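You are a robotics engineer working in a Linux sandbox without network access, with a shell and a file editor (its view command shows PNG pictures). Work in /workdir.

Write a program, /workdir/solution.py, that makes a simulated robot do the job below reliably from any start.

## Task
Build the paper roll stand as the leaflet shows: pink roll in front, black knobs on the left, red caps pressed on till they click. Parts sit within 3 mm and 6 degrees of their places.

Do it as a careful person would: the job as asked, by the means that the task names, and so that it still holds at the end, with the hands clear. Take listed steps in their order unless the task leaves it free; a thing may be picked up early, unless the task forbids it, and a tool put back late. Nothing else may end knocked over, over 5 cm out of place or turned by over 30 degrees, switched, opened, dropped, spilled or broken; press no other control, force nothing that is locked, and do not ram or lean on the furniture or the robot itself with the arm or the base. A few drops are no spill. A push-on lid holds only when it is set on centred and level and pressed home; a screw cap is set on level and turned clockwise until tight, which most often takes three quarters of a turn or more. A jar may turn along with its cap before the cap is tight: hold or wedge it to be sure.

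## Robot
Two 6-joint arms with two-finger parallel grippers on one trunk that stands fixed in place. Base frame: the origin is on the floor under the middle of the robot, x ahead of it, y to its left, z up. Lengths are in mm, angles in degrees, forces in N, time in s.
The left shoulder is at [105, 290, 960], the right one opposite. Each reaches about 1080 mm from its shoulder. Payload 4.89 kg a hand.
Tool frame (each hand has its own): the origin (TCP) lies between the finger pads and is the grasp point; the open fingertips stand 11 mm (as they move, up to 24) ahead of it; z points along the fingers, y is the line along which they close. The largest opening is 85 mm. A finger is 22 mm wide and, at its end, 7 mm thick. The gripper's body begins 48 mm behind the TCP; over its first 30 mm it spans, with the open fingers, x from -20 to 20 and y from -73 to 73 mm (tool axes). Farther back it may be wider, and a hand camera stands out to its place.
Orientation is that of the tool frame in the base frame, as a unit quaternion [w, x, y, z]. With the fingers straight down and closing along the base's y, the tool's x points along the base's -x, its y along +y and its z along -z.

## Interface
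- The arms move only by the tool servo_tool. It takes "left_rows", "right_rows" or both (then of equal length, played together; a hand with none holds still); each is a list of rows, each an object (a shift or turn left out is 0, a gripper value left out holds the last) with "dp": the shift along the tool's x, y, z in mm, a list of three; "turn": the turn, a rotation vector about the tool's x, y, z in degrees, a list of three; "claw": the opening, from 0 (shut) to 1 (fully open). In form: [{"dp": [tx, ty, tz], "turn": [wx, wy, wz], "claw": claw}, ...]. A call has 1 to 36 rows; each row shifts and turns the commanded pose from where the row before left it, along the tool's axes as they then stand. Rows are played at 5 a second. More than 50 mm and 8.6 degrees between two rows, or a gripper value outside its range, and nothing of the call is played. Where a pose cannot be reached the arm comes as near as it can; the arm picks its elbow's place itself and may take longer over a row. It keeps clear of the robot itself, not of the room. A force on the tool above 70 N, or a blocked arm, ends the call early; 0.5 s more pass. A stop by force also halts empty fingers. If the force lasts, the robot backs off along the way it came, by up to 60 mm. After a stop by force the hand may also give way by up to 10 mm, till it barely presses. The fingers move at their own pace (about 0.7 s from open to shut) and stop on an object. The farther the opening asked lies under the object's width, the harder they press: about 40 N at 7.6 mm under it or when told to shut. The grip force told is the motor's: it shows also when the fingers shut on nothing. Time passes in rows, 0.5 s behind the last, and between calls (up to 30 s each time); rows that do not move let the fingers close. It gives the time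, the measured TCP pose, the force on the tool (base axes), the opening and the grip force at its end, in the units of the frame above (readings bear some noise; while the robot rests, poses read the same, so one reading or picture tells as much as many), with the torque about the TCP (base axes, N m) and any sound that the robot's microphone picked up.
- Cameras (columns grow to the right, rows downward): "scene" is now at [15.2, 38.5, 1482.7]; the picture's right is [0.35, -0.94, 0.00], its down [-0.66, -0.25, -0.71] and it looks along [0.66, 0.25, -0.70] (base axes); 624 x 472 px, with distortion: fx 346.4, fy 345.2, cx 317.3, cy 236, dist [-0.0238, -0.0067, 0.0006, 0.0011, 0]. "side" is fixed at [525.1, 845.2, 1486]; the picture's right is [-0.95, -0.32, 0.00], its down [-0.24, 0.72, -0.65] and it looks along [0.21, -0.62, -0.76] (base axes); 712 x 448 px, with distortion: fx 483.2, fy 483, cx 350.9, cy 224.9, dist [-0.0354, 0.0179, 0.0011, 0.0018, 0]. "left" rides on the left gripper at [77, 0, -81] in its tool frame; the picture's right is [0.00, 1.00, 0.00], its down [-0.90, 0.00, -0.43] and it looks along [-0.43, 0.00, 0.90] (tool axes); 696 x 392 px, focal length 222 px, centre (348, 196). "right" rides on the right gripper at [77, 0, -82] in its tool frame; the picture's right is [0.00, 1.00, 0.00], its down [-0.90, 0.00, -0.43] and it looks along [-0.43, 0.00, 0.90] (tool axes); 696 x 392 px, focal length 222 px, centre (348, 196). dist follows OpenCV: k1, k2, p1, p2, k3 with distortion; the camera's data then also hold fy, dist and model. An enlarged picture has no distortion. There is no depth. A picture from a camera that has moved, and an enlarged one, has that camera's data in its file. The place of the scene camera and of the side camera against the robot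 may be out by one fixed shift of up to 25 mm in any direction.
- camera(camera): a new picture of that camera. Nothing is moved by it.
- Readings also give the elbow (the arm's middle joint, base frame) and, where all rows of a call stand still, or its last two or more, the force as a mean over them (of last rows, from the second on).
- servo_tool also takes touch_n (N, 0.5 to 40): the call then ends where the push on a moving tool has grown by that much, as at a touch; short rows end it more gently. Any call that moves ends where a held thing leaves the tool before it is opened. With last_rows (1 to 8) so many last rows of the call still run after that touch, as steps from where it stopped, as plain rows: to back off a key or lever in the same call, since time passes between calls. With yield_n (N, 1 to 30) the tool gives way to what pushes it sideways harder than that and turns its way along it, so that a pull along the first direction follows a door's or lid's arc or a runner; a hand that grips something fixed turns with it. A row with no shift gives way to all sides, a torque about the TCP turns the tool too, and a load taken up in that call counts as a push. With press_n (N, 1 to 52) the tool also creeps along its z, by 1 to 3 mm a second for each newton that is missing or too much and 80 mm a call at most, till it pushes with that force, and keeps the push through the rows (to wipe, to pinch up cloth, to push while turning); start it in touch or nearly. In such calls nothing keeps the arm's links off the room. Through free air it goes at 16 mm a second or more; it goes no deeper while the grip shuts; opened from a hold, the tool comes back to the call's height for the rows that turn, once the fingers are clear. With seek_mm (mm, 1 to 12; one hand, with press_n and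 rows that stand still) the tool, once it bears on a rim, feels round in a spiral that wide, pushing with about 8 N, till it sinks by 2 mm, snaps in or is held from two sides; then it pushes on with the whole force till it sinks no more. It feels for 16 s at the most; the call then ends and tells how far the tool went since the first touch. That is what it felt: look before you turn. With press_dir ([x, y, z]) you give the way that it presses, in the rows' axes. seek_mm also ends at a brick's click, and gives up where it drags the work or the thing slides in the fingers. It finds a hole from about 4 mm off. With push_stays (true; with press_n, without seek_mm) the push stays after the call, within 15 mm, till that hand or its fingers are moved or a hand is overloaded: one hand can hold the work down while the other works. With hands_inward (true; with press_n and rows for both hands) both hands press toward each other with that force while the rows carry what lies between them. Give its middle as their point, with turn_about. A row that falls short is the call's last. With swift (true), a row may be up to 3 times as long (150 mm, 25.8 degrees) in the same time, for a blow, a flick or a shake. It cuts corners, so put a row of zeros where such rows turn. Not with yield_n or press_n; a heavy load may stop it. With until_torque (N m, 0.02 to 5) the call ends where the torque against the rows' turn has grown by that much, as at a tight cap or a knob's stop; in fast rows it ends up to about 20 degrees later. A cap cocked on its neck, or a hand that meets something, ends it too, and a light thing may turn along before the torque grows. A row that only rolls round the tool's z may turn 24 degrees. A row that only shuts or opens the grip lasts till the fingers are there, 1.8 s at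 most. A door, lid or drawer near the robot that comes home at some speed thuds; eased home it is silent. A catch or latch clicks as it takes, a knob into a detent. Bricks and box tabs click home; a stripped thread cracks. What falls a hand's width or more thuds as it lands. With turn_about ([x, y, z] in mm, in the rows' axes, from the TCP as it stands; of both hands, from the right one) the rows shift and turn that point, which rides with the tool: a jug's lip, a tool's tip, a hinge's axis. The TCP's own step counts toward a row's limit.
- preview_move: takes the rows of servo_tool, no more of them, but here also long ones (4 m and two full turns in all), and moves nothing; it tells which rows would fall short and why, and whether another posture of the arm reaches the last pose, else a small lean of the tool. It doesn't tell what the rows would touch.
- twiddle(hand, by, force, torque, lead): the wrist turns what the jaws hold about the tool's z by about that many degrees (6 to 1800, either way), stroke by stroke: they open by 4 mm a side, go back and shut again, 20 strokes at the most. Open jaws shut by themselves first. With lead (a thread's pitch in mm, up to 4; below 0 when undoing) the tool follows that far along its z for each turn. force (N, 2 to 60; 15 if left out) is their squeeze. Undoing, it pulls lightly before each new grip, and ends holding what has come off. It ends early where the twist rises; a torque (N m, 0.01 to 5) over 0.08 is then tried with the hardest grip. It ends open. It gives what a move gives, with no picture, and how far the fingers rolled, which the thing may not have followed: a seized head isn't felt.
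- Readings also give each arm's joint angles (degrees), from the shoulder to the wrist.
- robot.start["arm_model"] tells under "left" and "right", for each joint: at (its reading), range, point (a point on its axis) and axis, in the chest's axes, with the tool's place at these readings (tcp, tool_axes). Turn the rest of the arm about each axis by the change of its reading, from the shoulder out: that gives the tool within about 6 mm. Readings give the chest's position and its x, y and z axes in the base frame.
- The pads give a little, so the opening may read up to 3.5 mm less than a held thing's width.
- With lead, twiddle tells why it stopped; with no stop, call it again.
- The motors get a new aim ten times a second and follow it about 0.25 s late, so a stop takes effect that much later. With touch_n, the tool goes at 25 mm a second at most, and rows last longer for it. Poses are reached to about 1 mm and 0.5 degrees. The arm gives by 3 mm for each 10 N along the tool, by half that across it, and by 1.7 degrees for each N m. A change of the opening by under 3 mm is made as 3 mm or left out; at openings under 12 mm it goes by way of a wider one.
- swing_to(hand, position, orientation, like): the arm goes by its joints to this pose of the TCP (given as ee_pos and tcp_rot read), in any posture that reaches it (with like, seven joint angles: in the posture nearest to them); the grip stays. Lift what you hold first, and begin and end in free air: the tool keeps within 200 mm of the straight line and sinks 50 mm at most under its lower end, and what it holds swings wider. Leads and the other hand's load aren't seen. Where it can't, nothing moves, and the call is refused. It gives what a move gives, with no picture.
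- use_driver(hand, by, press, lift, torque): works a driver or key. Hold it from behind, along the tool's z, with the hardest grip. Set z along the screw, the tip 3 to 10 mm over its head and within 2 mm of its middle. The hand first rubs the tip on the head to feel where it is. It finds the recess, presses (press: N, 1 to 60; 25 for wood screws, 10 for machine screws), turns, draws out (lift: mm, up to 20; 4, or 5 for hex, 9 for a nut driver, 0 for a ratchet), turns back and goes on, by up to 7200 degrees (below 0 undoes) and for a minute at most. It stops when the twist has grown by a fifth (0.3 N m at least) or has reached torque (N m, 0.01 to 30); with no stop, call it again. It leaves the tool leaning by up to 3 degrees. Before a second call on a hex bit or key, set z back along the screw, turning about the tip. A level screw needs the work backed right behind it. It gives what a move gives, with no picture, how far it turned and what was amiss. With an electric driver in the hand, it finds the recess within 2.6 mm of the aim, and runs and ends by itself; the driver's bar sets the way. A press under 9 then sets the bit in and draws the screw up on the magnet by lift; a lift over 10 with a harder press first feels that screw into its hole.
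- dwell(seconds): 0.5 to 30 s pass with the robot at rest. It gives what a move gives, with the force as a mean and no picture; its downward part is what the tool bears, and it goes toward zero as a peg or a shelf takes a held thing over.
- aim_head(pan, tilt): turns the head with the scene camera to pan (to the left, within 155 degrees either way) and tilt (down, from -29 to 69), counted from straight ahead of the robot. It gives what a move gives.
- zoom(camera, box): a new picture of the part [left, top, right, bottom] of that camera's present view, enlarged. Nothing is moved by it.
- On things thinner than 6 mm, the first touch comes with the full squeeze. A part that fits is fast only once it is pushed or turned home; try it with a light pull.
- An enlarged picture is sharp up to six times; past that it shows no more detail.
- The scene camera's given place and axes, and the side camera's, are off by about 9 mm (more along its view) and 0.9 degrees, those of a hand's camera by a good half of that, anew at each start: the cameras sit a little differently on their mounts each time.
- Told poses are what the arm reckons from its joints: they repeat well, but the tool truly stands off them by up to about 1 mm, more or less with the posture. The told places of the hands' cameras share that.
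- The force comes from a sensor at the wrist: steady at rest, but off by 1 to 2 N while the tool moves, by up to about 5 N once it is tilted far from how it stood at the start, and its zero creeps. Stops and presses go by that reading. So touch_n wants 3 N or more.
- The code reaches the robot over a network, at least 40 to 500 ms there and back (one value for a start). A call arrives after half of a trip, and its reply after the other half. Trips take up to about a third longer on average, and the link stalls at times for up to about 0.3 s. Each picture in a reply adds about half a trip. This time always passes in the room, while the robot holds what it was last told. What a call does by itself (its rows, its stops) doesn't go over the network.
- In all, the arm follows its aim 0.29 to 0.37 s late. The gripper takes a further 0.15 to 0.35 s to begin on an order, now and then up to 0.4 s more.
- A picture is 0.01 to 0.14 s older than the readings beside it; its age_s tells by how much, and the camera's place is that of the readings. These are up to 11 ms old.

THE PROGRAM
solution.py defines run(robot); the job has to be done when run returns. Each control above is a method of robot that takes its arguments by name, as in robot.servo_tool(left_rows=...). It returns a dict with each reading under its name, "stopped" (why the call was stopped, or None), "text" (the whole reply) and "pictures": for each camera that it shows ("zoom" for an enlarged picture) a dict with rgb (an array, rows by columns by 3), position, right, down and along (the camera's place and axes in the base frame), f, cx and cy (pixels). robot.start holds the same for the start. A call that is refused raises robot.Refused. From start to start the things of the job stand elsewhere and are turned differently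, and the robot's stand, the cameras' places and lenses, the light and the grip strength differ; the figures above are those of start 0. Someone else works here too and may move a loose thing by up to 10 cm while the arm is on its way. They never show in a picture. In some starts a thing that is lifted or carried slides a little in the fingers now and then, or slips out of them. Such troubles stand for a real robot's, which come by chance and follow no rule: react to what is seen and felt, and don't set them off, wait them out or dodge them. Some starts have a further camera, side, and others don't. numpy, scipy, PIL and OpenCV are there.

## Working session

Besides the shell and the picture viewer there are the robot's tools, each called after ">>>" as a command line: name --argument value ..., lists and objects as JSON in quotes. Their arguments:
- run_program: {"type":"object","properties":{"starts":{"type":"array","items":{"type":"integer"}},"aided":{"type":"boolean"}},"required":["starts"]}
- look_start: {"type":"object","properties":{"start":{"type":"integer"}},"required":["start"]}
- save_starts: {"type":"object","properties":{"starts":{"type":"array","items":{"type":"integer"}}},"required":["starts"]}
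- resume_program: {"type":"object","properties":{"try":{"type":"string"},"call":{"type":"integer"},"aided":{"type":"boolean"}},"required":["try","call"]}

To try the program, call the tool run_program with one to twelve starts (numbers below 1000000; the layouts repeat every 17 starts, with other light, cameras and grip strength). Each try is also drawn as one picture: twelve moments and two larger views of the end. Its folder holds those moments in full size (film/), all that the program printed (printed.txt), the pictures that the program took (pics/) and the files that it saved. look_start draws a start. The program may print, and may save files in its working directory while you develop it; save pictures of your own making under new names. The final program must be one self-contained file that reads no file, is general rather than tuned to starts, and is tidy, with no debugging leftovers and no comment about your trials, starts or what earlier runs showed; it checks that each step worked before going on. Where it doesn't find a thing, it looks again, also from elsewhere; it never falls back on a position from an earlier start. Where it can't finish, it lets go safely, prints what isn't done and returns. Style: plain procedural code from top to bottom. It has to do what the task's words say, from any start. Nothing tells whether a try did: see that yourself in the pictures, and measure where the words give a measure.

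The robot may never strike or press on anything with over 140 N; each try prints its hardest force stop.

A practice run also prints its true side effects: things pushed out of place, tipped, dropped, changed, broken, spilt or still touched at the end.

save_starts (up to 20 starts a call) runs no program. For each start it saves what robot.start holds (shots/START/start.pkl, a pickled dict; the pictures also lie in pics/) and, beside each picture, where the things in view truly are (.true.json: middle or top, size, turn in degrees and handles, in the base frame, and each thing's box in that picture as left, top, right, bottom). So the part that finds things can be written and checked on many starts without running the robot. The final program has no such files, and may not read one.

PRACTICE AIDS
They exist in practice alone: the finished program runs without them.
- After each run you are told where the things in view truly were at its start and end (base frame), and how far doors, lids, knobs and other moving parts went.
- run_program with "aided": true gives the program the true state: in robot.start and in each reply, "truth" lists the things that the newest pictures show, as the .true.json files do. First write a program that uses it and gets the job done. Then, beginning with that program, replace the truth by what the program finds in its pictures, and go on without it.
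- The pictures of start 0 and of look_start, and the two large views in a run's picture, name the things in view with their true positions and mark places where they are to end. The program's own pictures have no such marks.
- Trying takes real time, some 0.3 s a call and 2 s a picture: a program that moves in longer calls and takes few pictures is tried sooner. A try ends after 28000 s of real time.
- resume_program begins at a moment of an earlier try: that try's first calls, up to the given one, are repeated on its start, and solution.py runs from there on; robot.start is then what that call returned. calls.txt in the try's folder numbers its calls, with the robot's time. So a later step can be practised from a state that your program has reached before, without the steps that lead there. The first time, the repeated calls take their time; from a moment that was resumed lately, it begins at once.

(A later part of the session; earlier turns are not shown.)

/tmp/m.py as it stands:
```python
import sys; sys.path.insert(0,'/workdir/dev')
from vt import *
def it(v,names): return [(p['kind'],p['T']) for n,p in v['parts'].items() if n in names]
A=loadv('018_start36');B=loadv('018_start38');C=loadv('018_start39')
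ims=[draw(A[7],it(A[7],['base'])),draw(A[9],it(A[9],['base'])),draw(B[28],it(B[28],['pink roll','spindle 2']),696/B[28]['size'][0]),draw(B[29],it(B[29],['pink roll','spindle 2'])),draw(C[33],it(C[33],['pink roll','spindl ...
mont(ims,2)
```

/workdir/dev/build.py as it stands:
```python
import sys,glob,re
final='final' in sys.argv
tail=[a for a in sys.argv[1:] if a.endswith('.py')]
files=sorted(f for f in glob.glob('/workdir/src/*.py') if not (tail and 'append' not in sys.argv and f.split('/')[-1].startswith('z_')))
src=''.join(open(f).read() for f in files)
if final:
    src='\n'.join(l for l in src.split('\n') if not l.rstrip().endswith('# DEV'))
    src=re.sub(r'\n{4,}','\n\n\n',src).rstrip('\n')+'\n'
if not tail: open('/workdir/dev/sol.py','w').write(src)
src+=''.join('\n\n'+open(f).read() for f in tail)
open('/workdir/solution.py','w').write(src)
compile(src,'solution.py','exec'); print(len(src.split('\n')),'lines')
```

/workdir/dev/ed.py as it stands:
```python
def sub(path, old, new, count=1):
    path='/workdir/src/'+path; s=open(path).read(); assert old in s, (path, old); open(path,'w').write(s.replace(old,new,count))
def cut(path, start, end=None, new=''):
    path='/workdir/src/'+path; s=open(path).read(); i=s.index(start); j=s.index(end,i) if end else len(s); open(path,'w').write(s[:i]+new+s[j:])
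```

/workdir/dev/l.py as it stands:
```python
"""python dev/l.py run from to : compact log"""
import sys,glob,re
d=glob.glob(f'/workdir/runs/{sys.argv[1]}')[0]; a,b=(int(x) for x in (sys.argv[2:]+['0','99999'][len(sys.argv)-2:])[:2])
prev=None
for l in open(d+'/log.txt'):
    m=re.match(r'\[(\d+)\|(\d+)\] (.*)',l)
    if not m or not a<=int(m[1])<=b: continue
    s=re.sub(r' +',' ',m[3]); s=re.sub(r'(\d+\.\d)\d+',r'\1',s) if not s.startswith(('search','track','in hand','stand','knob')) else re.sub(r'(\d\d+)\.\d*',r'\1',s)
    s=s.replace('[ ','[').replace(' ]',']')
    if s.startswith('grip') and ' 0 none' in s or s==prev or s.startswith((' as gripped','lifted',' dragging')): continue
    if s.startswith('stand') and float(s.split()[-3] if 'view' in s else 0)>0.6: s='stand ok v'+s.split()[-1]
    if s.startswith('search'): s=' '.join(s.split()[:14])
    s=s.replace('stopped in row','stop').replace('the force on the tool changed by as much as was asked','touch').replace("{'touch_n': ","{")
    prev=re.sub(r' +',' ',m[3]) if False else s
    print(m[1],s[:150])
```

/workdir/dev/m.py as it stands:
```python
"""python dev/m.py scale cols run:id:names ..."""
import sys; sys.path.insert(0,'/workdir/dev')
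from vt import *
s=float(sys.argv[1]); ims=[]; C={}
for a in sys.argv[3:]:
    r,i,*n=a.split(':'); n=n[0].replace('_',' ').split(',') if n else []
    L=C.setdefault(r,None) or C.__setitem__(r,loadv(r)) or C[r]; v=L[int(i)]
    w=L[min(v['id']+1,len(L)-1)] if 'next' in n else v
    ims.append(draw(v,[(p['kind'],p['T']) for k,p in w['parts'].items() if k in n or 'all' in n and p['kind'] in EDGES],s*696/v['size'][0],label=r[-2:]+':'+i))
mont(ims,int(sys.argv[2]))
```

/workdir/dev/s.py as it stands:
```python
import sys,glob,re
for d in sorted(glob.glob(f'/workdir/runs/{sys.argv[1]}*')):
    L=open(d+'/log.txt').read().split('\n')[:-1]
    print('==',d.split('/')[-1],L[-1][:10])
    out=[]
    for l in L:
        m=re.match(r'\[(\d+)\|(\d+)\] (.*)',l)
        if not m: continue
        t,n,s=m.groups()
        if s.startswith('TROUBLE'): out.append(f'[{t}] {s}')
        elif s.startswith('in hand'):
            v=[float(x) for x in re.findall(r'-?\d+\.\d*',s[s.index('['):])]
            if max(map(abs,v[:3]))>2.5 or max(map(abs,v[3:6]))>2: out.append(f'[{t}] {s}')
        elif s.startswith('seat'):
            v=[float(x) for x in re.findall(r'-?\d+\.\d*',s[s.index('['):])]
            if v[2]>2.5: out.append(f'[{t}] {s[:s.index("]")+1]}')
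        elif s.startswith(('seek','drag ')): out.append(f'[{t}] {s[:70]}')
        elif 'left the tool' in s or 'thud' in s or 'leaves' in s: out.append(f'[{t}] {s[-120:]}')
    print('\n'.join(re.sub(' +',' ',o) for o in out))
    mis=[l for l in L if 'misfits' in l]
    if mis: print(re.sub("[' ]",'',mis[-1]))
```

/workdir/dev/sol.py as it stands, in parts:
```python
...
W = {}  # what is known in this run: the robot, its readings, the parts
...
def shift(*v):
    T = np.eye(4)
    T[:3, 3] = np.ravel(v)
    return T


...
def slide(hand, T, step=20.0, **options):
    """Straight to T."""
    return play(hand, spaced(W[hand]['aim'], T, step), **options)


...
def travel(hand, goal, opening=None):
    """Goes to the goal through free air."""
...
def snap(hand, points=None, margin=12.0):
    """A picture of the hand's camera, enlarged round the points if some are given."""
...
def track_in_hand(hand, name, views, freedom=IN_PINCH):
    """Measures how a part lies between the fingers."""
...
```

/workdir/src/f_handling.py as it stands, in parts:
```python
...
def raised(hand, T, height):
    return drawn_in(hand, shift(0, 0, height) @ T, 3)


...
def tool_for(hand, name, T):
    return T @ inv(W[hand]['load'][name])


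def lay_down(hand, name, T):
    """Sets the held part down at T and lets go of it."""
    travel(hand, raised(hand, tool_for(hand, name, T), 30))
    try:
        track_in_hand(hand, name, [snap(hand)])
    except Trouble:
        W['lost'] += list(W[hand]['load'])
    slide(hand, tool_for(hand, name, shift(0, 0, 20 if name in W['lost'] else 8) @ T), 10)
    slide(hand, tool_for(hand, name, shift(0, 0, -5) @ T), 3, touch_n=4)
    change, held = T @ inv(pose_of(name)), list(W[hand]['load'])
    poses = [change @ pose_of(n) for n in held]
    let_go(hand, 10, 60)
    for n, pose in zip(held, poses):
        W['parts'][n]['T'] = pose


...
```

>>> run_program --starts '[131,132,133,134,135,136,137,138,139,140,141,142]'

```text
start 131: the program ran to its end; ended at 929 s after 430 calls; force stops 0; side effects: none; picture: runs/028_start131/film.png
truly, at the start (base frame, mm): roll stand base middle [863.0, 204.0, 752.0], turned -3.0 degrees; slotted side middle [769.0, 36.0, 787.0], turned -85.0 degrees; notched bar middle [653.0, 201.0, 751.0], turned -91.0 degrees; slotted side middle [723.0, -18.0, 787.0], turned -85.0 degrees; notched bar middle [698.0, 227.0, 751.0], turned -83.0 degrees; pink bag paper roll middle [861.0, 463.0, 775.0], turned -81.0 degrees; spindle middle [686.0, 493.0, 762.0], turned 0.0 degrees; brown bag paper roll middle [873.0, 389.0, 775.0], turned -81.0 degrees; spindle middle [734.0, 493.0, 762.0], turned -179.0 degrees; spindle cap middle [677.0, -86.0, 751.0], turned -100.0 degrees; spindle cap middle [898.0, -40.0, 751.0], turned -90.0 degrees; blue sleeve middle [667.0, -245.0, 774.0], turned -90.0 degrees; pink sleeve middle [755.0, -245.0, 774.0], turned -90.0 degrees; plain tube middle [667.0, -330.0, 787.0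], turned -90.0 degrees; spindle rest middle [710.0, 493.0, 751.0], turned 0.0 degrees
truly, at the end (base frame, mm): roll stand base middle [806.0, 166.0, 752.0], turned -76.0 degrees; slotted side middle [787.0, 247.0, 797.0], turned 104.0 degrees; notched bar middle [738.0, 150.0, 786.0], turned -76.0 degrees; slotted side middle [827.0, 86.0, 797.0], turned 104.0 degrees; notched bar middle [876.0, 184.0, 786.0], turned -76.0 degrees; pink bag paper roll middle [775.0, 157.0, 824.0], turned -166.0 degrees; spindle middle [773.0, 163.0, 826.0], turned -166.0 degrees; brown bag paper roll middle [841.0, 174.0, 824.0], turned -166.0 degrees; spindle middle [839.0, 180.0, 826.0], turned -166.0 degrees; spindle cap middle [800.0, 56.0, 826.0], turned -166.0 degrees; spindle cap middle [865.0, 73.0, 826.0], turned -166.0 degrees; pink sleeve middle [755.0, -245.0, 774.0], turned -90.0 degrees; blue sleeve middle [667.0, -245.0, 774.0], turned -90.0 degrees; plain tube middle [667.0, -330.0, 787.0], turned -90.0 degrees; green sleeve middle [843.0, -245.0, 774.0], turned -90.0 degrees; roll cradle middle [868.0, 426.0, 750.0], turned -81.0 degrees
build_in: side 2 is not seen as it should lie in the fingers
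build_in: side 2 is not seen as it should lie in the fingers
build_in: side 2 is not where it was
The stand is built.

start 132: the program ran to its end; ended at 763 s after 348 calls; force stops 0; side effects: none; picture: runs/028_start132/film.png
truly, at the start (base frame, mm): roll stand base middle [867.0, 220.0, 752.0], turned -93.0 degrees; slotted side middle [773.0, 51.0, 787.0], turned -84.0 degrees; notched bar middle [638.0, 193.0, 751.0], turned -82.0 degrees; slotted side middle [753.0, -1.0, 787.0], turned -94.0 degrees; notched bar middle [716.0, 229.0, 751.0], turned -86.0 degrees; pink bag paper roll middle [870.0, 472.0, 775.0], turned -92.0 degrees; spindle middle [689.0, 478.0, 762.0], turned -9.0 degrees; brown bag paper roll middle [867.0, 397.0, 775.0], turned -92.0 degrees; spindle middle [737.0, 470.0, 762.0], turned 172.0 degrees; spindle cap middle [634.0, -87.0, 751.0], turned -105.0 degrees; spindle cap middle [773.0, -72.0, 751.0], turned 26.0 degrees; spindle rest middle [713.0, 474.0, 751.0], turned -9.0 degrees; blue sleeve middle [667.0, -245.0, 774.0], turned -90.0 degrees; pink sleeve middle [755.0, -245.0, 774.0], turned -90.0 degrees; plain tube middle [667.0, -330.0, 787.0], turned -90.0 degrees; green sleeve middle [843.0, -245.0, 774.0], turned -90.0 degrees
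truly, at the end (base frame, mm): roll stand base middle [867.0, 220.0, 752.0], turned -93.0 degrees; slotted side middle [872.0, 303.0, 797.0], turned -93.0 degrees; notched bar middle [796.0, 224.0, 786.0], turned -93.0 degrees; slotted side middle [863.0, 137.0, 797.0], turned -93.0 degrees; notched bar middle [938.0, 216.0, 786.0], turned -93.0 degrees; pink bag paper roll middle [833.0, 222.0, 824.0], turned 177.0 degrees; spindle middle [833.0, 226.0, 826.0], turned -3.0 degrees; brown bag paper roll middle [901.0, 217.0, 824.0], turned 177.0 degrees; spindle middle [901.0, 222.0, 826.0], turned -3.0 degrees; spindle cap middle [827.0, 116.0, 826.0], turned 177.0 degrees; spindle cap middle [895.0, 112.0, 826.0], turned -3.0 degrees; roll cradle middle [869.0, 435.0, 750.0], turned -92.0 degrees; spindle rest middle [713.0, 474.0, 751.0], turned -9.0 degrees; plain tube middle [667.0, -330.0, 787.0], turned -90.0 degrees; paper roll stand leaflet middle [1131.0, 147.0, 873.0], turned -94.0 degrees; blue sleeve middle [667.0, -245.0, 774.0], turned -90.0 degrees
The stand is built.

start 133: the program ran to its end; ended at 779 s after 357 calls; force stops 0; side effects: none; picture: runs/028_start133/film.png
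truly, at the start (base frame, mm): roll stand base middle [889.0, 197.0, 752.0], turned -88.0 degrees; slotted side middle [796.0, 35.0, 787.0], turned -90.0 degrees; notched bar middle [697.0, 188.0, 751.0], turned -90.0 degrees; slotted side middle [824.0, -12.0, 787.0], turned -89.0 degrees; notched bar middle [742.0, 174.0, 751.0], turned -94.0 degrees; pink bag paper roll middle [893.0, 490.0, 775.0], turned -63.0 degrees; spindle middle [723.0, 491.0, 762.0], turned -2.0 degrees; brown bag paper roll middle [927.0, 424.0, 775.0], turned -63.0 degrees; spindle middle [771.0, 489.0, 762.0], turned 179.0 degrees; spindle cap middle [700.0, -31.0, 751.0], turned -113.0 degrees; spindle cap middle [885.0, -92.0, 751.0], turned 99.0 degrees; tube carrier middle [747.0, -520.0, 754.0], turned -90.0 degrees; spindle rest middle [747.0, 490.0, 751.0], turned -2.0 degrees; ballast weight middle [805.0, -705.0, 765.0], turned -90.0 degrees; plain tube middle [717.0, -330.0, 787.0], turned -90.0 degrees; plain tube middle [805.0, -330.0, 787.0], turned -90.0 degrees
truly, at the end (base frame, mm): roll stand base middle [889.0, 197.0, 752.0], turned -88.0 degrees; slotted side middle [886.0, 280.0, 797.0], turned -88.0 degrees; notched bar middle [818.0, 194.0, 786.0], turned -87.0 degrees; slotted side middle [893.0, 114.0, 797.0], turned -88.0 degrees; notched bar middle [960.0, 200.0, 786.0], turned 93.0 degrees; pink bag paper roll middle [855.0, 194.0, 824.0], turned -177.0 degrees; spindle middle [855.0, 200.0, 826.0], turned 3.0 degrees; brown bag paper roll middle [924.0, 197.0, 824.0], turned -177.0 degrees; spindle middle [924.0, 203.0, 826.0], turned -177.0 degrees; spindle cap middle [860.0, 90.0, 826.0], turned -177.0 degrees; spindle cap middle [928.0, 93.0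, 826.0], turned 3.0 degrees; pink sleeve middle [805.0, -245.0, 774.0], turned -90.0 degrees; green sleeve middle [893.0, -245.0, 774.0], turned -90.0 degrees; blue sleeve middle [717.0, -245.0, 774.0], turned -90.0 degrees; plain tube middle [717.0, -330.0, 787.0], turned -90.0 degrees; roll cradle middle [910.0, 458.0, 750.0], turned -63.0 degrees
The stand is built.

start 134: the program ran to its end; ended at 1080 s after 410 calls; force stops 0; side effects: none; picture: runs/028_start134/film.png
truly, at the start (base frame, mm): roll stand base middle [821.0, 201.0, 752.0], turned -93.0 degrees; slotted side middle [750.0, 47.0, 787.0], turned -94.0 degrees; notched bar middle [648.0, 220.0, 751.0], turned -91.0 degrees; slotted side middle [755.0, -14.0, 787.0], turned -90.0 degrees; notched bar middle [692.0, 220.0, 751.0], turned -90.0 degrees; pink bag paper roll middle [827.0, 478.0, 775.0], turned -91.0 degrees; spindle middle [665.0, 462.0, 762.0], turned -4.0 degrees; brown bag paper roll middle [825.0, 403.0, 775.0], turned -91.0 degrees; spindle middle [713.0, 459.0, 762.0], turned 177.0 degrees; spindle cap middle [740.0, -82.0, 751.0], turned -16.0 degrees; spindle cap middle [910.0, -44.0, 751.0], turned -157.0 degrees; blue sleeve middle [667.0, -245.0, 774.0], turned -90.0 degrees; pink sleeve middle [755.0, -245.0, 774.0], turned -90.0 degrees; plain tube middle [667.0, -330.0, 787.0], turned -90.0 degrees; spindle rest middle [689.0, 461.0, 751.0], turned -4.0 degrees; plain tube middle [755.0, -330.0, 787.0], turned -90.0 degrees
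truly, at the end (base frame, mm): roll stand base middle [821.0, 201.0, 752.0], turned -93.0 degrees; slotted side middle [826.0, 283.0, 797.0], turned -93.0 degrees; notched bar middle [751.0, 205.0, 786.0], turned -93.0 degrees; slotted side middle [817.0, 118.0, 797.0], turned -93.0 degrees; notched bar middle [892.0, 196.0, 786.0], turned -93.0 degrees; pink bag paper roll middle [788.0, 202.0, 824.0], turned 177.0 degrees; spindle middle [788.0, 206.0, 826.0], turned -3.0 degrees; brown bag paper roll middle [856.0, 199.0, 824.0], turned 177.0 degrees; spindle middle [856.0, 203.0, 826.0], turned -3.0 degrees; spindle cap middle [850.0, 93.0, 826.0], turned -3.0 degrees; spindle cap middle [782.0, 96.0, 826.0], turned 177.0 degrees; paper roll stand leaflet middle [1105.0, 172.0, 873.0], turned -104.0 degrees; plain tube middle [667.0, -330.0, 787.0], turned -90.0 degrees; roll cradle middle [826.0, 441.0, 750.0], turned -91.0 degrees; pink sleeve middle [755.0, -245.0, 774.0], turned -90.0 degrees; spindle rest middle [690.0, 461.0, 751.0], turned -4.0 degrees
build_in: bar 2 slipped out of the fingers
The stand is built.

start 135: the program ran to its end; ended at 869 s after 376 calls; force stops 0; side effects: none; picture: runs/028_start135/film.png
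truly, at the start (base frame, mm): roll stand base middle [748.0, -498.0, 752.0], turned -133.0 degrees; slotted side middle [612.0, -614.0, 787.0], turned -128.0 degrees; notched bar middle [624.0, -335.0, 751.0], turned -137.0 degrees; slotted side middle [525.0, -622.0, 787.0], turned -134.0 degrees; notched bar middle [603.0, -457.0, 751.0], turned -133.0 degrees; pink bag paper roll middle [1011.0, -367.0, 775.0], turned -148.0 degrees; spindle middle [871.0, -195.0, 762.0], turned -29.0 degrees; brown bag paper roll middle [947.0, -407.0, 775.0], turned -148.0 degrees; spindle middle [913.0, -218.0, 762.0], turned 152.0 degrees; spindle cap middle [462.0, -725.0, 751.0], turned -101.0 degrees; spindle cap middle [547.0, -754.0, 751.0], turned -139.0 degrees; blue sleeve middle [298.0, -716.0, 774.0], turned -135.0 degrees
truly, at the end (base frame, mm): roll stand base middle [662.0, -420.0, 752.0], turned -133.0 degrees; slotted side middle [718.0, -359.0, 797.0], turned -133.0 degrees; notched bar middle [610.0, -371.0, 786.0], turned -133.0 degrees; slotted side middle [605.0, -480.0, 797.0], turned -133.0 degrees; notched bar middle [714.0, -468.0, 786.0], turned -133.0 degrees; pink bag paper roll middle [637.0, -396.0, 824.0], turned 137.0 degrees; spindle middle [639.0, -394.0, 826.0], turned 137.0 degrees; brown bag paper roll middle [687.0, -443.0, 824.0], turned 137.0 degrees; spindle middle [690.0, -440.0, 826.0], turned -43.0 degrees; spindle cap middle [615.0, -520.0, 826.0], turned 137.0 degrees; spindle cap middle [564.0, -474.0, 826.0], turned 137.0 degrees; paper roll stand leaflet middle [812.0, -748.0, 873.0], turned -137.0 degrees; pink sleeve middle [361.0, -778.0, 774.0], turned -135.0 degrees; blue sleeve middle [298.0, -716.0, 774.0],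 turned -135.0 degrees; green sleeve middle [423.0, -840.0, 774.0], turned -135.0 degrees
The stand is built.

start 136: the program ran to its end; ended at 774 s after 357 calls; force stops 0; side effects: none; picture: runs/028_start136/film.png
truly, at the start (base frame, mm): roll stand base middle [820.0, 215.0, 752.0], turned -91.0 degrees; slotted side middle [798.0, 38.0, 787.0], turned -98.0 degrees; notched bar middle [661.0, 184.0, 751.0], turned -91.0 degrees; slotted side middle [732.0, -10.0, 787.0], turned -90.0 degrees; notched bar middle [692.0, 220.0, 751.0], turned -90.0 degrees; pink bag paper roll middle [880.0, 499.0, 775.0], turned -114.0 degrees; spindle middle [652.0, 503.0, 762.0], turned 9.0 degrees; brown bag paper roll middle [849.0, 431.0, 775.0], turned -114.0 degrees; spindle middle [699.0, 511.0, 762.0], turned -170.0 degrees; spindle cap middle [680.0, -65.0, 751.0], turned -75.0 degrees; spindle cap middle [860.0, -48.0, 751.0], turned 64.0 degrees; spindle rest middle [675.0, 507.0, 751.0], turned 10.0 degrees; blue sleeve middle [667.0, -245.0, 774.0], turned -90.0 degrees; pink sleeve middle [755.0, -245.0, 774.0], turned -90.0 degrees; plain tube middle [667.0, -330.0, 787.0], turned -90.0 degrees; plain tube middle [755.0, -330.0, 787.0], turned -90.0 degrees
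truly, at the end (base frame, mm): roll stand base middle [820.0, 215.0, 752.0], turned -91.0 degrees; slotted side middle [822.0, 298.0, 797.0], turned -91.0 degrees; notched bar middle [750.0, 217.0, 786.0], turned -91.0 degrees; slotted side middle [818.0, 132.0, 797.0], turned -91.0 degrees; notched bar middle [892.0, 214.0, 786.0], turned -91.0 degrees; pink bag paper roll middle [787.0, 216.0, 824.0], turned 179.0 degrees; spindle middle [787.0, 220.0, 826.0], turned 179.0 degrees; brown bag paper roll middle [855.0, 213.0, 824.0], turned 179.0 degrees; spindle middle [855.0, 218.0, 826.0], turned -1.0 degrees; spindle cap middle [784.0, 110.0, 826.0], turned 179.0 degrees; spindle cap middle [852.0, 108.0, 826.0], turned -1.0 degrees; paper roll stand leaflet middle [1077.0, 161.0, 873.0], turned -96.0 degrees; green sleeve middle [843.0, -245.0, 774.0], turned -90.0 degrees; pink sleeve middle [755.0, -245.0, 774.0], turned -90.0 degrees; plain tube middle [667.0, -330.0, 787.0], turned -90.0 degrees; roll cradle middle [865.0, 465.0, 750.0], turned -114.0 degrees
The stand is built.

start 137: the program ran to its end; ended at 805 s after 373 calls; force stops 0; side effects: none; picture: runs/028_start137/film.png
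truly, at the start (base frame, mm): roll stand base middle [821.0, 226.0, 752.0], turned -91.0 degrees; slotted side middle [716.0, 40.0, 787.0], turned -98.0 degrees; notched bar middle [650.0, 198.0, 751.0], turned -87.0 degrees; slotted side middle [732.0, -10.0, 787.0], turned -90.0 degrees; notched bar middle [692.0, 220.0, 751.0], turned -90.0 degrees; pink bag paper roll middle [858.0, 483.0, 775.0], turned -105.0 degrees; spindle middle [660.0, 500.0, 762.0], turned 4.0 degrees; brown bag paper roll middle [839.0, 411.0, 775.0], turned -105.0 degrees; spindle middle [708.0, 504.0, 762.0], turned -175.0 degrees; spindle cap middle [734.0, -107.0, 751.0], turned 2.0 degrees; spindle cap middle [857.0, 56.0, 751.0], turned 162.0 degrees; spindle rest middle [684.0, 502.0, 751.0], turned 4.0 degrees; roll cradle middle [849.0, 447.0, 750.0], turned -105.0 degrees; blue sleeve middle [667.0, -245.0, 774.0], turned -90.0 degrees; pink sleeve middle [755.0, -245.0, 774.0], turned -90.0 degrees; plain tube middle [667.0, -330.0, 787.0], turned -90.0 degrees
truly, at the end (base frame, mm): roll stand base middle [821.0, 226.0, 752.0], turned -91.0 degrees; slotted side middle [822.0, 309.0, 797.0], turned -91.0 degrees; notched bar middle [750.0, 226.0, 786.0], turned -91.0 degrees; slotted side middle [820.0, 143.0, 797.0], turned -91.0 degrees; notched bar middle [892.0, 225.0, 786.0], turned -91.0 degrees; pink bag paper roll middle [787.0, 226.0, 824.0], turned 179.0 degrees; spindle middle [787.0, 230.0, 826.0], turned -1.0 degrees; brown bag paper roll middle [855.0, 226.0, 824.0], turned 180.0 degrees; spindle middle [855.0, 229.0, 826.0], turned 180.0 degrees; spindle cap middle [855.0, 119.0, 826.0], turned 0.0 degrees; spindle cap middle [786.0, 120.0, 826.0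], turned -1.0 degrees; paper roll stand leaflet middle [1135.0, 146.0, 873.0], turned -102.0 degrees; roll cradle middle [848.0, 446.0, 750.0], turned -105.0 degrees; plain tube middle [667.0, -330.0, 787.0], turned -90.0 degrees; green sleeve middle [843.0, -245.0, 774.0], turned -90.0 degrees; pink sleeve middle [755.0, -245.0, 774.0], turned -90.0 degrees
The stand is built.

start 138: the program ran to its end; ended at 967 s after 440 calls; force stops 0; side effects: none; picture: runs/028_start138/film.png
truly, at the start (base frame, mm): roll stand base middle [911.0, 187.0, 752.0], turned 0.0 degrees; slotted side middle [832.0, 25.0, 787.0], turned -90.0 degrees; notched bar middle [681.0, 123.0, 751.0], turned -92.0 degrees; slotted side middle [782.0, -10.0, 787.0], turned -90.0 degrees; notched bar middle [735.0, 189.0, 751.0], turned -97.0 degrees; pink bag paper roll middle [902.0, 508.0, 775.0], turned -97.0 degrees; spindle middle [735.0, 453.0, 762.0], turned -1.0 degrees; brown bag paper roll middle [893.0, 434.0, 775.0], turned -97.0 degrees; spindle middle [783.0, 452.0, 762.0], turned 180.0 degrees; spindle cap middle [712.0, -85.0, 751.0], turned 149.0 degrees; spindle cap middle [872.0, -76.0, 751.0], turned 67.0 degrees; blue sleeve middle [717.0, -245.0, 774.0], turned -90.0 degrees; plain tube middle [717.0, -330.0, 787.0], turned -90.0 degrees; pink sleeve middle [805.0, -245.0, 774.0], turned -90.0 degrees; plain tube middle [805.0, -330.0, 787.0], turned -90.0 degrees; spindle rest middle [759.0, 452.0, 751.0], turned -1.0 degrees
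truly, at the end (base frame, mm): roll stand base middle [836.0, 177.0, 752.0], turned -75.0 degrees; slotted side middle [814.0, 258.0, 797.0], turned 105.0 degrees; notched bar middle [768.0, 159.0, 786.0], turned -75.0 degrees; slotted side middle [858.0, 97.0, 797.0], turned 105.0 degrees; notched bar middle [904.0, 196.0, 786.0], turned 105.0 degrees; pink bag paper roll middle [804.0, 168.0, 824.0], turned -165.0 degrees; spindle middle [803.0, 173.0, 826.0], turned -165.0 degrees; brown bag paper roll middle [870.0, 185.0, 824.0], turned -165.0 degrees; spindle middle [868.0, 191.0, 826.0], turned 15.0 degrees; spindle cap middle [831.0, 67.0, 826.0], turned 15.0 degrees; spindle cap middle [897.0, 85.0, 826.0], turned 15.0 degrees; paper roll stand leaflet middle [1177.0, 161.0, 873.0], turned -98.0 degrees; green sleeve middle [893.0, -245.0, 774.0], turned -90.0 degrees; pink sleeve middle [805.0, -245.0, 774.0], turned -90.0 degrees; blue sleeve middle [717.0, -245.0, 774.0], turned -90.0 degrees; plain tube middle [717.0, -330.0, 787.0], turned -90.0 degrees
build_in: bar 1 is not where it was
hang_roll: brown roll slipped out of the fingers
The stand is built.

start 139: the program ran to its end; ended at 769 s after 322 calls; force stops 0; side effects: none; picture: runs/028_start139/film.png
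truly, at the start (base frame, mm): roll stand base middle [876.0, 223.0, 752.0], turned -85.0 degrees; slotted side middle [716.0, 59.0, 787.0], turned -89.0 degrees; notched bar middle [650.0, 230.0, 751.0], turned -96.0 degrees; slotted side middle [809.0, -5.0, 787.0], turned -77.0 degrees; notched bar middle [720.0, 244.0, 751.0], turned -92.0 degrees; pink bag paper roll middle [829.0, 511.0, 775.0], turned -79.0 degrees; spindle middle [653.0, 483.0, 762.0], turned -4.0 degrees; brown bag paper roll middle [844.0, 438.0, 775.0], turned -79.0 degrees; spindle middle [701.0, 480.0, 762.0], turned 177.0 degrees; spindle cap middle [699.0, -124.0, 751.0], turned -84.0 degrees; spindle cap middle [838.0, -107.0, 751.0], turned -124.0 degrees; spindle rest middle [677.0, 482.0, 751.0], turned -3.0 degrees; blue sleeve middle [667.0, -245.0, 774.0], turned -90.0 degrees; pink sleeve middle [755.0, -245.0, 774.0], turned -90.0 degrees; plain tube middle [667.0, -330.0, 787.0], turned -90.0 degrees
truly, at the end (base frame, mm): roll stand base middle [876.0, 223.0, 752.0], turned -85.0 degrees; slotted side middle [869.0, 306.0, 797.0], turned -85.0 degrees; notched bar middle [806.0, 218.0, 786.0], turned 95.0 degrees; slotted side middle [884.0, 141.0, 797.0], turned -85.0 degrees; notched bar middle [947.0, 230.0, 786.0], turned -85.0 degrees; pink bag paper roll middle [843.0, 220.0, 824.0], turned -175.0 degrees; spindle middle [842.0, 225.0, 826.0], turned 5.0 degrees; brown bag paper roll middle [911.0, 226.0, 824.0], turned -175.0 degrees; spindle middle [910.0, 231.0, 826.0], turned -175.0 degrees; spindle cap middle [852.0, 115.0, 826.0], turned -175.0 degrees; spindle cap middle [920.0, 122.0, 826.0], turned -175.0 degrees; paper roll stand leaflet middle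 [1124.0, 180.0, 873.0], turned -86.0 degrees; plain tube middle [667.0, -330.0, 787.0], turned -90.0 degrees; roll cradle middle [836.0, 475.0, 750.0], turned -79.0 degrees; blue sleeve middle [667.0, -245.0, 774.0], turned -90.0 degrees; green sleeve middle [843.0, -245.0, 774.0], turned -90.0 degrees
The stand is built.

start 140: the program ran to its end; ended at 783 s after 357 calls; force stops 0; side effects: none; picture: runs/028_start140/film.png
truly, at the start (base frame, mm): roll stand base middle [908.0, 227.0, 752.0], turned -85.0 degrees; slotted side middle [881.0, 68.0, 787.0], turned -96.0 degrees; notched bar middle [702.0, 143.0, 751.0], turned -96.0 degrees; slotted side middle [859.0, -8.0, 787.0], turned -84.0 degrees; notched bar middle [761.0, 180.0, 751.0], turned -96.0 degrees; pink bag paper roll middle [955.0, 487.0, 775.0], turned -86.0 degrees; spindle middle [713.0, 489.0, 762.0], turned 8.0 degrees; brown bag paper roll middle [960.0, 412.0, 775.0], turned -86.0 degrees; spindle middle [760.0, 496.0, 762.0], turned -171.0 degrees; spindle cap middle [692.0, -76.0, 751.0], turned -90.0 degrees; spindle cap middle [866.0, -107.0, 751.0], turned -57.0 degrees; spindle rest middle [737.0, 492.0, 751.0], turned 8.0 degrees; blue sleeve middle [717.0, -245.0, 774.0], turned -90.0 degrees; pink sleeve middle [805.0, -245.0, 774.0], turned -90.0 degrees; plain tube middle [717.0, -330.0, 787.0], turned -90.0 degrees
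truly, at the end (base frame, mm): roll stand base middle [908.0, 227.0, 752.0], turned -85.0 degrees; slotted side middle [901.0, 310.0, 797.0], turned -85.0 degrees; notched bar middle [838.0, 221.0, 786.0], turned -85.0 degrees; slotted side middle [916.0, 145.0, 797.0], turned -85.0 degrees; notched bar middle [979.0, 234.0, 786.0], turned 95.0 degrees; pink bag paper roll middle [875.0, 223.0, 824.0], turned -174.0 degrees; spindle middle [875.0, 229.0, 826.0], turned -174.0 degrees; brown bag paper roll middle [942.0, 230.0, 824.0], turned -175.0 degrees; spindle middle [941.0, 235.0, 826.0], turned -175.0 degrees; spindle cap middle [885.0, 119.0, 826.0], turned -174.0 degrees; spindle cap middle [952.0, 125.0, 826.0], turned -175.0 degrees; paper roll stand leaflet middle [1182.0, 151.0, 873.0], turned -95.0 degrees; roll cradle middle [957.0, 450.0, 750.0], turned -86.0 degrees; plain tube middle [717.0, -330.0, 787.0], turned -90.0 degrees; green sleeve middle [893.0, -245.0, 774.0], turned -90.0 degrees; pink sleeve middle [805.0, -245.0, 774.0], turned -90.0 degrees
build_in: bar 1 slipped out of the fingers
build_in: bar 1 slipped out of the fingers
The stand is built.

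start 141: the program ran to its end; ended at 835 s after 404 calls; force stops 0; side effects: none; picture: runs/028_start141/film.png
truly, at the start (base frame, mm): roll stand base middle [843.0, 213.0, 752.0], turned -83.0 degrees; slotted side middle [709.0, 38.0, 787.0], turned -91.0 degrees; notched bar middle [625.0, 230.0, 751.0], turned -88.0 degrees; slotted side middle [749.0, -24.0, 787.0], turned -89.0 degrees; notched bar middle [692.0, 248.0, 751.0], turned -91.0 degrees; pink bag paper roll middle [851.0, 496.0, 775.0], turned -101.0 degrees; spindle middle [662.0, 492.0, 762.0], turned 7.0 degrees; brown bag paper roll middle [837.0, 423.0, 775.0], turned -101.0 degrees; spindle middle [710.0, 499.0, 762.0], turned -172.0 degrees; spindle cap middle [690.0, -74.0, 751.0], turned 104.0 degrees; spindle cap middle [874.0, -49.0, 751.0], turned 24.0 degrees; blue sleeve middle [667.0, -245.0, 774.0], turned -90.0 degrees; spindle rest middle [686.0, 496.0, 751.0], turned 8.0 degrees; pink sleeve middle [755.0, -245.0, 774.0], turned -90.0 degrees; plain tube middle [667.0, -330.0, 787.0], turned -90.0 degrees; plain tube middle [755.0, -330.0, 787.0], turned -90.0 degrees
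truly, at the end (base frame, mm): roll stand base middle [843.0, 213.0, 752.0], turned -83.0 degrees; slotted side middle [833.0, 295.0, 797.0], turned -83.0 degrees; notched bar middle [773.0, 204.0, 786.0], turned -83.0 degrees; slotted side middle [855.0, 131.0, 797.0], turned -83.0 degrees; notched bar middle [915.0, 222.0, 786.0], turned -83.0 degrees; pink bag paper roll middle [811.0, 209.0, 824.0], turned -173.0 degrees; spindle middle [810.0, 212.0, 826.0], turned 7.0 degrees; brown bag paper roll middle [878.0, 217.0, 824.0], turned -173.0 degrees; spindle middle [878.0, 220.0, 826.0], turned -173.0 degrees; spindle cap middle [892.0, 111.0, 826.0], turned 7.0 degrees; spindle cap middle [824.0, 103.0, 826.0], turned 7.0 degrees; paper roll stand leaflet middle [1097.0, 228.0, 873.0], turned -95.0 degrees; plain tube middle [667.0, -330.0, 787.0], turned -90.0 degrees; roll cradle middle [844.0, 459.0, 750.0], turned -101.0 degrees; pink sleeve middle [755.0, -245.0, 774.0], turned -90.0 degrees; green sleeve middle [843.0, -245.0, 774.0], turned -90.0 degrees
press_cap: the grip missed
press_cap: cap 2 is not where it was
The stand is built.

start 142: the program ran to its end; ended at 776 s after 366 calls; force stops 0; side effects: none; picture: runs/028_start142/film.png
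truly, at the start (base frame, mm): roll stand base middle [871.0, 228.0, 752.0], turned -88.0 degrees; slotted side middle [777.0, 61.0, 787.0], turned -90.0 degrees; notched bar middle [644.0, 166.0, 751.0], turned -97.0 degrees; slotted side middle [800.0, 21.0, 787.0], turned -89.0 degrees; notched bar middle [710.0, 194.0, 751.0], turned -82.0 degrees; pink bag paper roll middle [885.0, 520.0, 775.0], turned -106.0 degrees; spindle middle [671.0, 481.0, 762.0], turned 3.0 degrees; brown bag paper roll middle [865.0, 448.0, 775.0], turned -106.0 degrees; spindle middle [719.0, 484.0, 762.0], turned -176.0 degrees; spindle cap middle [717.0, -121.0, 751.0], turned -125.0 degrees; spindle cap middle [822.0, -79.0, 751.0], turned -166.0 degrees; blue sleeve middle [667.0, -245.0, 774.0], turned -90.0 degrees; pink sleeve middle [755.0, -245.0, 774.0], turned -90.0 degrees; spindle rest middle [695.0, 482.0, 751.0], turned 4.0 degrees; plain tube middle [667.0, -330.0, 787.0], turned -90.0 degrees; green sleeve middle [843.0, -245.0, 774.0], turned -90.0 degrees
truly, at the end (base frame, mm): roll stand base middle [871.0, 228.0, 752.0], turned -88.0 degrees; slotted side middle [868.0, 312.0, 797.0], turned -88.0 degrees; notched bar middle [800.0, 226.0, 786.0], turned -88.0 degrees; slotted side middle [874.0, 146.0, 797.0], turned -88.0 degrees; notched bar middle [942.0, 231.0, 786.0], turned -88.0 degrees; pink bag paper roll middle [837.0, 228.0, 824.0], turned -178.0 degrees; spindle middle [836.0, 232.0, 826.0], turned 2.0 degrees; brown bag paper roll middle [905.0, 230.0, 824.0], turned -178.0 degrees; spindle middle [905.0, 234.0, 826.0], turned -178.0 degrees; spindle cap middle [841.0, 122.0, 826.0], turned -178.0 degrees; spindle cap middle [910.0,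 124.0, 826.0], turned -178.0 degrees; paper roll stand leaflet middle [1116.0, 312.0, 873.0], turned -92.0 degrees; plain tube middle [667.0, -330.0, 787.0], turned -90.0 degrees; green sleeve middle [843.0, -245.0, 774.0], turned -90.0 degrees; roll cradle middle [875.0, 484.0, 750.0], turned -106.0 degrees; blue sleeve middle [667.0, -245.0, 774.0], turned -90.0 degrees
build_in: bar 2 is not where it was
The stand is built.
```

```bash
cd /workdir; ls runs/028_start131; python dev/s.py 028 | cut -c1-200
```

```text
W_b.pkl
W_caps.pkl
W_frame.pkl
W_moved.pkl
W_p.pkl
calls.txt
film
film.png
log.txt
pics
printed.txt
solution.py
views.pkl
== 028_start131 [929|430] 
[120] in hand side 2 [13.9 -0. 25.02] [-0. -3.21 -0. ] 0.38 view 15
[120] TROUBLE side 2 is not seen as it should lie in the fingers
[132] in hand side 2 [12.86 -0. 19.61] [ 0. -4.18 0. ] 0.42 view 16
[183] in hand side 2 [-5.11 -0. 19.19] [-0. 19.33 -0. ] 0.4 view 23
[183] TROUBLE side 2 is not seen as it should lie in the fingers
[194] in hand side 2 [-6.96 -0. 15.93] [ 0. 17.63 0. ] 0.47 view 24
[213] TROUBLE side 2 is not where it was
[375] drag [862.7 204.52] -3.2 -> [800.74 162.68 738.8 ] 0 grip [ 0. 71. 
[394] drag [808.2 166.87] -1.18 -> [800.74 162.68 738.8 ] -74.95 grip [ -0.
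[414] -0.3 0.6] w 59.8 stopped in row 3 (left hand): the held thing left the tool; the commanded pose is now the measured one
[929|430]misfits{side1:0.3,side2:0.5,pinkroll:1.8,brownroll:1.4,cap1:1.0,spindle2:1.1,cap2:1.0,spindle1:0.6}
== 028_start132 [763|348] 
[238] in hand pink roll [ 1.16 0. -0.8 ] [-0. -4.2 0. ] 0.65 view 26
[645] in hand cap 2 [-3.73 0. -0.79] [ 0. 5.75 -0. ] 0.88 view 66
[763|348]misfits{side1:0.4,side2:0.6,pinkroll:0.4,cap1:1.4,spindle2:0.3,cap2:1.5,spindle1:0.5,brownroll:1.0}
== 028_start133 [778|357] 
[110] seat side 2 0 [-0.13 -0.35 13.44]
[176] seat bar 1 0 [-0.05 -0.27 5.77]
[180] seat bar 1 2 [1.39 0.02 5.61]
[185] seat bar 1 -2 [-1.2 0.71 5.61]
[189] seat bar 1 4 [2.36 0.5 6.91]
[193] seat bar 1 -4 [-3.9 0.44 6.99]
[198] seat bar 1 6 [2.66 0.3 7.4 ]
[203] seat bar 1 -6 [-6.46 0.63 7.03]
[630] in hand cap 1 [ 1.95 0. -4.16] [ 0. -3.85 0. ] 0.97 view 64
[778|357]misfits{side1:0.6,side2:0.1,pinkroll:1.5,brownroll:1.6,cap1:0.5,spindle1:0.8,cap2:0.1,spindle2:0.7}
== 028_start134 [1079|410]
[216] 0.2 -0.8] w 2.7 stopped in row 7 (left hand): the held thing left the tool; the commanded pose is now the measured one
[216] TROUBLE bar 2 slipped out of the fingers
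[627] in hand brown roll [ 0.86 -0. -0.31] [-0. -2.15 0. ] 0.73 view 54
[892] in hand cap 2 [ 1.02 -0. -2.77] [ 0. 0.11 -0. ] 0.93 view 75
[1079|410]misfits{side1:0.4,side2:0.6,cap1:0.4,spindle2:0.7,cap2:0.8,spindle1:0.4,brownroll:1.0,pinkroll:0.7}
== 028_start135 [869|376] 
[114] seat side 2 0 [-0.11 -0.51 11.89]
[229] drag [ 748.25 -498.09] -133.04 -> [ 659.29 -416.9 739.06] 0 grip [ -
[869|376]misfits{side1:0.8,side2:0.3,cap1:0.7,spindle2:0.5,cap2:0.8,spindle1:0.4,brownroll:1.0,pinkroll:0.5}
== 028_start136 [774|357] 
[184] seat bar 2 0 [-0.43 0.42 11.13]
[188] seat bar 2 2 [-2.34 -0.18 8.22]
[192] seat bar 2 -2 [ 2.49 -0.25 7.93]
[196] seat bar 2 4 [-3.91 -0.34 8.03]
[200] seat bar 2 -4 [ 4.24 -0.06 7.93]
[205] seat bar 2 6 [-4.18 -0.19 7.82]
[209] seat bar 2 -6 [ 4.07 -0.25 7.72]
[626] in hand cap 1 [ 0.17 0. -2.74] [-0. 0.68 0. ] 0.97 view 63
[774|357]misfits{side1:0.4,side2:0.2,brownroll:1.3,cap1:0.6,spindle2:0.5,cap2:0.5,spindle1:0.5,pinkroll:0.5}
== 028_start137 [804|373] 
[231] in hand pink roll [ 0.69 -0. -2.69] [-0. -2.98 0. ] 0.81 view 26
[804|373]misfits{side2:0.7,side1:0.3,cap1:0.4,spindle1:0.7,cap2:0.8,spindle2:0.4,brownroll:0.4,pinkroll:0.6}
== 028_start138 [967|440] 
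[99] drag [910.62 186.35] -0.13 -> [835.66 201.52 739.09] 0 grip [-104.2 
[179] in hand side 2 [-0.28 0. 7.92] [0. 0.08 0. ] 0.83 view 20
[235] TROUBLE bar 1 is not where it was
[319] drag [838.06 199.15] -0.98 -> [835.62 166.52 739.33] 0 grip [-0. 71.
[338] drag [836.48 172.03] -0.44 -> [835.62 166.52 739.33] -74.15 grip [ -0.
[352] 2.5 0.1] w 61.3 stopped in row 12 (left hand): the held thing left the tool; the commanded pose is now the measured one
[361] drag [837.97 168.22] -73.65 -> [835.62 186.52 739.33] 0 grip [ 0. -
[696] 0.2 -0.3] w 41.3 stopped in row 6 (left hand): the held thing left the tool; the commanded pose is now the measured one
[696] TROUBLE brown roll slipped out of the fingers
[845] in hand cap 1 [-2.32 -0. -2.6 ] [ 0. 3.19 -0. ] 0.97 view 91
[967|440]misfits{side1:0.2,side2:0.3,pinkroll:1.3,brownroll:1.5,cap1:0.9,spindle2:0.9,cap2:0.4,spindle1:1.0}
== 028_start139 [768|322] 
[633] in hand cap 1 [ 1.54 -0. -4.81] [ 0. 0.05 -0. ] 0.93 view 62
[701] in hand cap 2 [ 0.69 -0. -2.55] [ 0. 0.17 -0. ] 0.9 view 65
[768|322]misfits{side2:0.4,side1:0.2,pinkroll:1.0,brownroll:1.3,cap1:0.5,spindle1:0.6,cap2:0.4,spindle2:0.5}
== 028_start140 [783|357] 
[133] 2.7 heard: thud | stopped in row 6 (left hand): the held thing left the tool; the commanded pose is now the measured one
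[133] TROUBLE bar 1 slipped out of the fingers
[179] 1.2 -0.6] w 2.7 stopped in row 7 (left hand): the held thing left the tool; the commanded pose is now the measured one
[179] TROUBLE bar 1 slipped out of the fingers
[667] in hand cap 1 [ 1.35 0. -4.58] [ 0. -1.28 0. ] 0.96 view 74
[721] in hand cap 2 [ 1.51 0. -2.97] [ 0. -0.94 0. ] 0.97 view 77
[783|357]misfits{side1:0.3,side2:0.4,pinkroll:1.2,brownroll:0.7,cap1:0.6,spindle2:1.2,cap2:0.9,spindle1:0.8}
== 028_start141 [835|404] 
[102] seat side 1 0 [-0.44 -0.24 12.37]
[546] in hand cap 1 [ 0.35 0. -2.66] [ 0. -0.09 0. ] 0.94 view 63
[595] TROUBLE the grip missed
[621] TROUBLE cap 2 is not where it was
[681] in hand cap 2 [ 1.81 0. -3.2 ] [0. 0.35 0. ] 0.92 view 74
[835|404]misfits{side2:0.2,side1:0.3,cap1:1.3,spindle2:0.9,cap2:0.8,spindle1:0.4,brownroll:1.2,pinkroll:0.6}
== 028_start142 [776|366] 
[98] in hand side 2 [0.29 0. 5.58] [ 0. -0.01 -0. ] 0.85 view 14
[157] TROUBLE bar 2 is not where it was
[599] in hand cap 1 [ 0.96 0. -2.91] [-0. -0.05 -0. ] 0.95 view 68
[776|366]misfits{side1:0.4,side2:0.3,cap1:0.8,spindle2:0.4,cap2:0.5,spindle1:0.9,brownroll:0.8,pinkroll:1.1}
```

```bash
cd /workdir; python dev/l.py 028_start131 100 260 | cut -c1-150; echo; python dev/l.py 028_start141 575 660 | cut -c1-170; python dev/m.py 0.66 3 028_start131:14:side_2 028_start131:15:side_2,next 028_start131:16:side_2 028_start131:23:side_2 028_start131:24:side_2 028_start131:26:side_2
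```

```text
102 track side 2 [0.35 -0.45 0.] [0. 0. -0.14] 0.83 view 14
107  left {6} [719.2 -17.7 825.5] F [0.6 -0.2 1.4] w 31.1 
108 closed 19.9 F [0.7 -0.2 1.4] 34.2
120 stand ok v15
120 in hand side 2 [13 -0. 25] [-0. -3.21 -0.] 0.38 view 15
120 TROUBLE side 2 is not seen as it should lie in the fingers
132 in hand side 2 [12 -0. 19] [0. -4.18 0.] 0.42 view 16
135  left {4} [720. -17.9 859.6] F [0.2 0.1 3.3] w 19.9 stop 3 (left hand): touch
143 stand ok v17
150 track cap 2 [0. 0.37 0.57] [-0. 0. -0.] 0.76 view 18
150 search side 2 [724 -16 739] up [0. 0. 1.] [0.81 0.55 0.38 0.35]
157 search side 2 [724 -16 739] up [0. 0. 1.] [0.75 0.75 0.74 0.74
157 grip side 2 82 0.2 [0. 0. 88.1] z [0. 0. -1.] room 8 8
157 grip side 2 48 0.1 [0. 0. 88.1] z [0. 0. -1.] room 8 8
157 grip side 2 40 6.1 [0. 4.9 87.1] z [0.4 0.0 -0.9] room 8 8
166 track side 2 [-0.08 -0.77 0.] [0. 0. -0.04] 0.9 view 22
170  left {6} [720.4 -17.4 826.3] F [0.7 -0.6 2.5] w 31.1 
172 closed 19.9 F [0.8 -0.7 2.] 33.9
183 stand ok v23
183 in hand side 2 [-5.11 -0. 19] [-0. 19 -0.] 0.4 view 23
183 TROUBLE side 2 is not seen as it should lie in the fingers
194 in hand side 2 [-6.96 -0. 15] [0. 17 0.] 0.47 view 24
199  left {4} [707. -19. 851.2] F [1.9 -1.1 2.6] w 19.9 stop 3 (left hand): touch
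207 stand ok v25
207 grip side 2 40 6.1 [0. 4.9 87.1] z [0.4 0.0 -0.9] room 8 8
213 track side 2 [0.22 7.09 0.] [0. -0. 0.25] 0.93 view 26
213 TROUBLE side 2 is not where it was
221 stand ok v27
228 track cap 2 [0. -0. -0.35] [0. -0. 0.] 0.75 view 28
228 search side 2 [717 -17 739] up [0. 0. 1.] [0.81 0.81 0.39 0.38
236 search side 2 [717 -16 739] up [0. 0. 1.] [0.73 0.73 0.73 0.71
236 grip side 2 82 0.2 [0. 0. 88.1] z [0. 0. -1.] room 8 8
236 grip side 2 50 0.1 [0. 0. 88.1] z [0. 0. -1.] room 8 8
236 grip side 2 40 6.1 [0. 4.9 87.1] z [0.4 0.0 -0.9] room 8 8
246 track side 2 [-0.13 -0.71 0.] [0. 0. 0.02] 0.88 view 32
251  left {6} [713.3 -17.9 826.] F [1.2 -0.3 1.6] w 31.1 
253 closed 19.9 F [0.6 0. 2.5] 34.5

577 grip cap 2 348 0.7 [28.8 0. 6.9] z [0.4 -0.4 -0.7] room 5.8 5.8
589 track cap 2 [0. 0.85 -0.81] [0. -0. -0.] 0.91 view 64
594  right {6} [870.5 -46.3 768.] F [0.1 -0.9 1.7] w 35.9 
595 closed 17.2 F [0.4 -0.7 1.4] 0.0
595 TROUBLE the grip missed
609 stand ok v65
609 grip cap 2 348 0.7 [28.8 0. 6.9] z [0.4 -0.4 -0.7] room 5.8 5.8
621 track cap 2 [0. 0. 0.] [0. -0. -0.] 0.0 view 66
621 TROUBLE cap 2 is not where it was
634 stand ok v67
639 search cap 2 [907 20 739] up [1. 0. 0.] [0.77 0.73 0.65 0.56
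648 search cap 2 [906 19 739] up [1. 0. 0.] [0.68 0.68 0.68 0.68
648 grip cap 2 40 0.1 [28.8 0. 6.9] z [0.6 0. -0.7] room 5.8 5.8
648 grip cap 2 38 1.6 [29.6 0. 2.4] z [0.4 0.1 -0.8] room 5.8 5.8
648 grip cap 2 271 1.9 [29.6 0. 2.4] z [0.4 0.1 -0.8] room 5.8 5.8
```

View /workdir/pics/a.png

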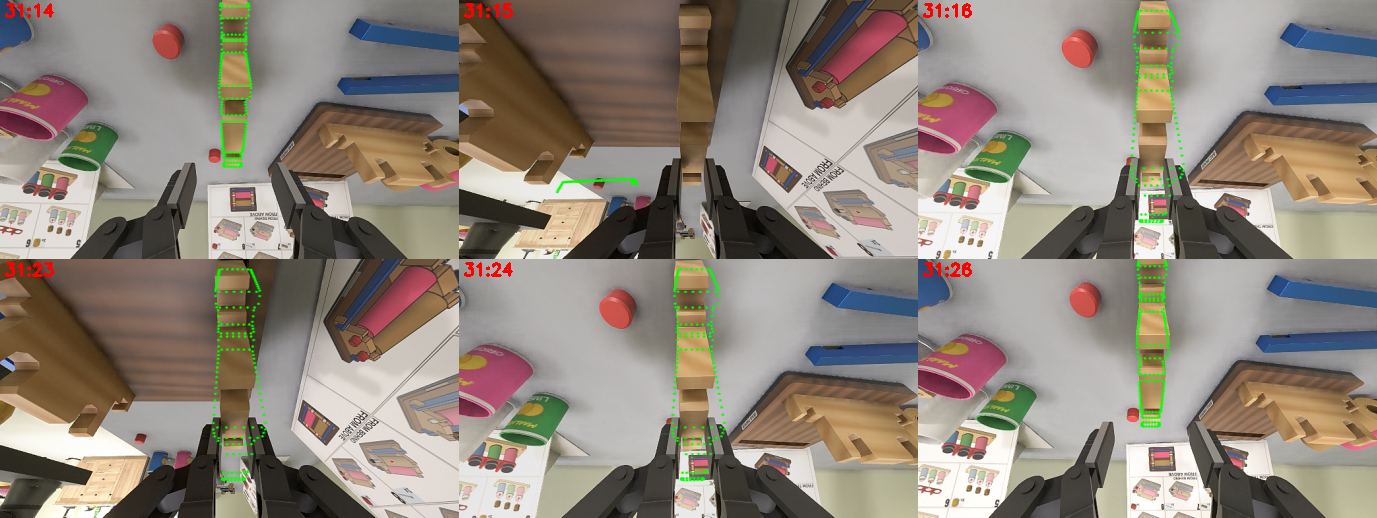

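```bash
cd /workdir; cat > /tmp/e.py <<'E'
import sys; sys.path.insert(0,'/workdir/dev')
from ed import *
sub('f_handling.py','''    travel(hand, raised(hand, tool_for(hand, name, T), 30))
    try:
        track_in_hand(hand, name, [snap(hand)])
    except Trouble:
        W['lost'] += list(W[hand]['load'])
    slide(hand, tool_for(hand, name, shift(0, 0, 20 if name in W['lost'] else 8) @ T), 10)
''','''    travel(hand, raised(hand, tool_for(hand, name, T), 42))
    try:
        track_in_hand(hand, name, [snap(hand)])
    except Trouble:
        W['lost'] += list(W[hand]['load'])
    slide(hand, tool_for(hand, name, shift(0, 0, 38 if name in W['lost'] else 8) @ T), 10)
''')
E
python /tmp/e.py; python dev/build.py append dev/t_drop.py
```

```text
2452 lines
```

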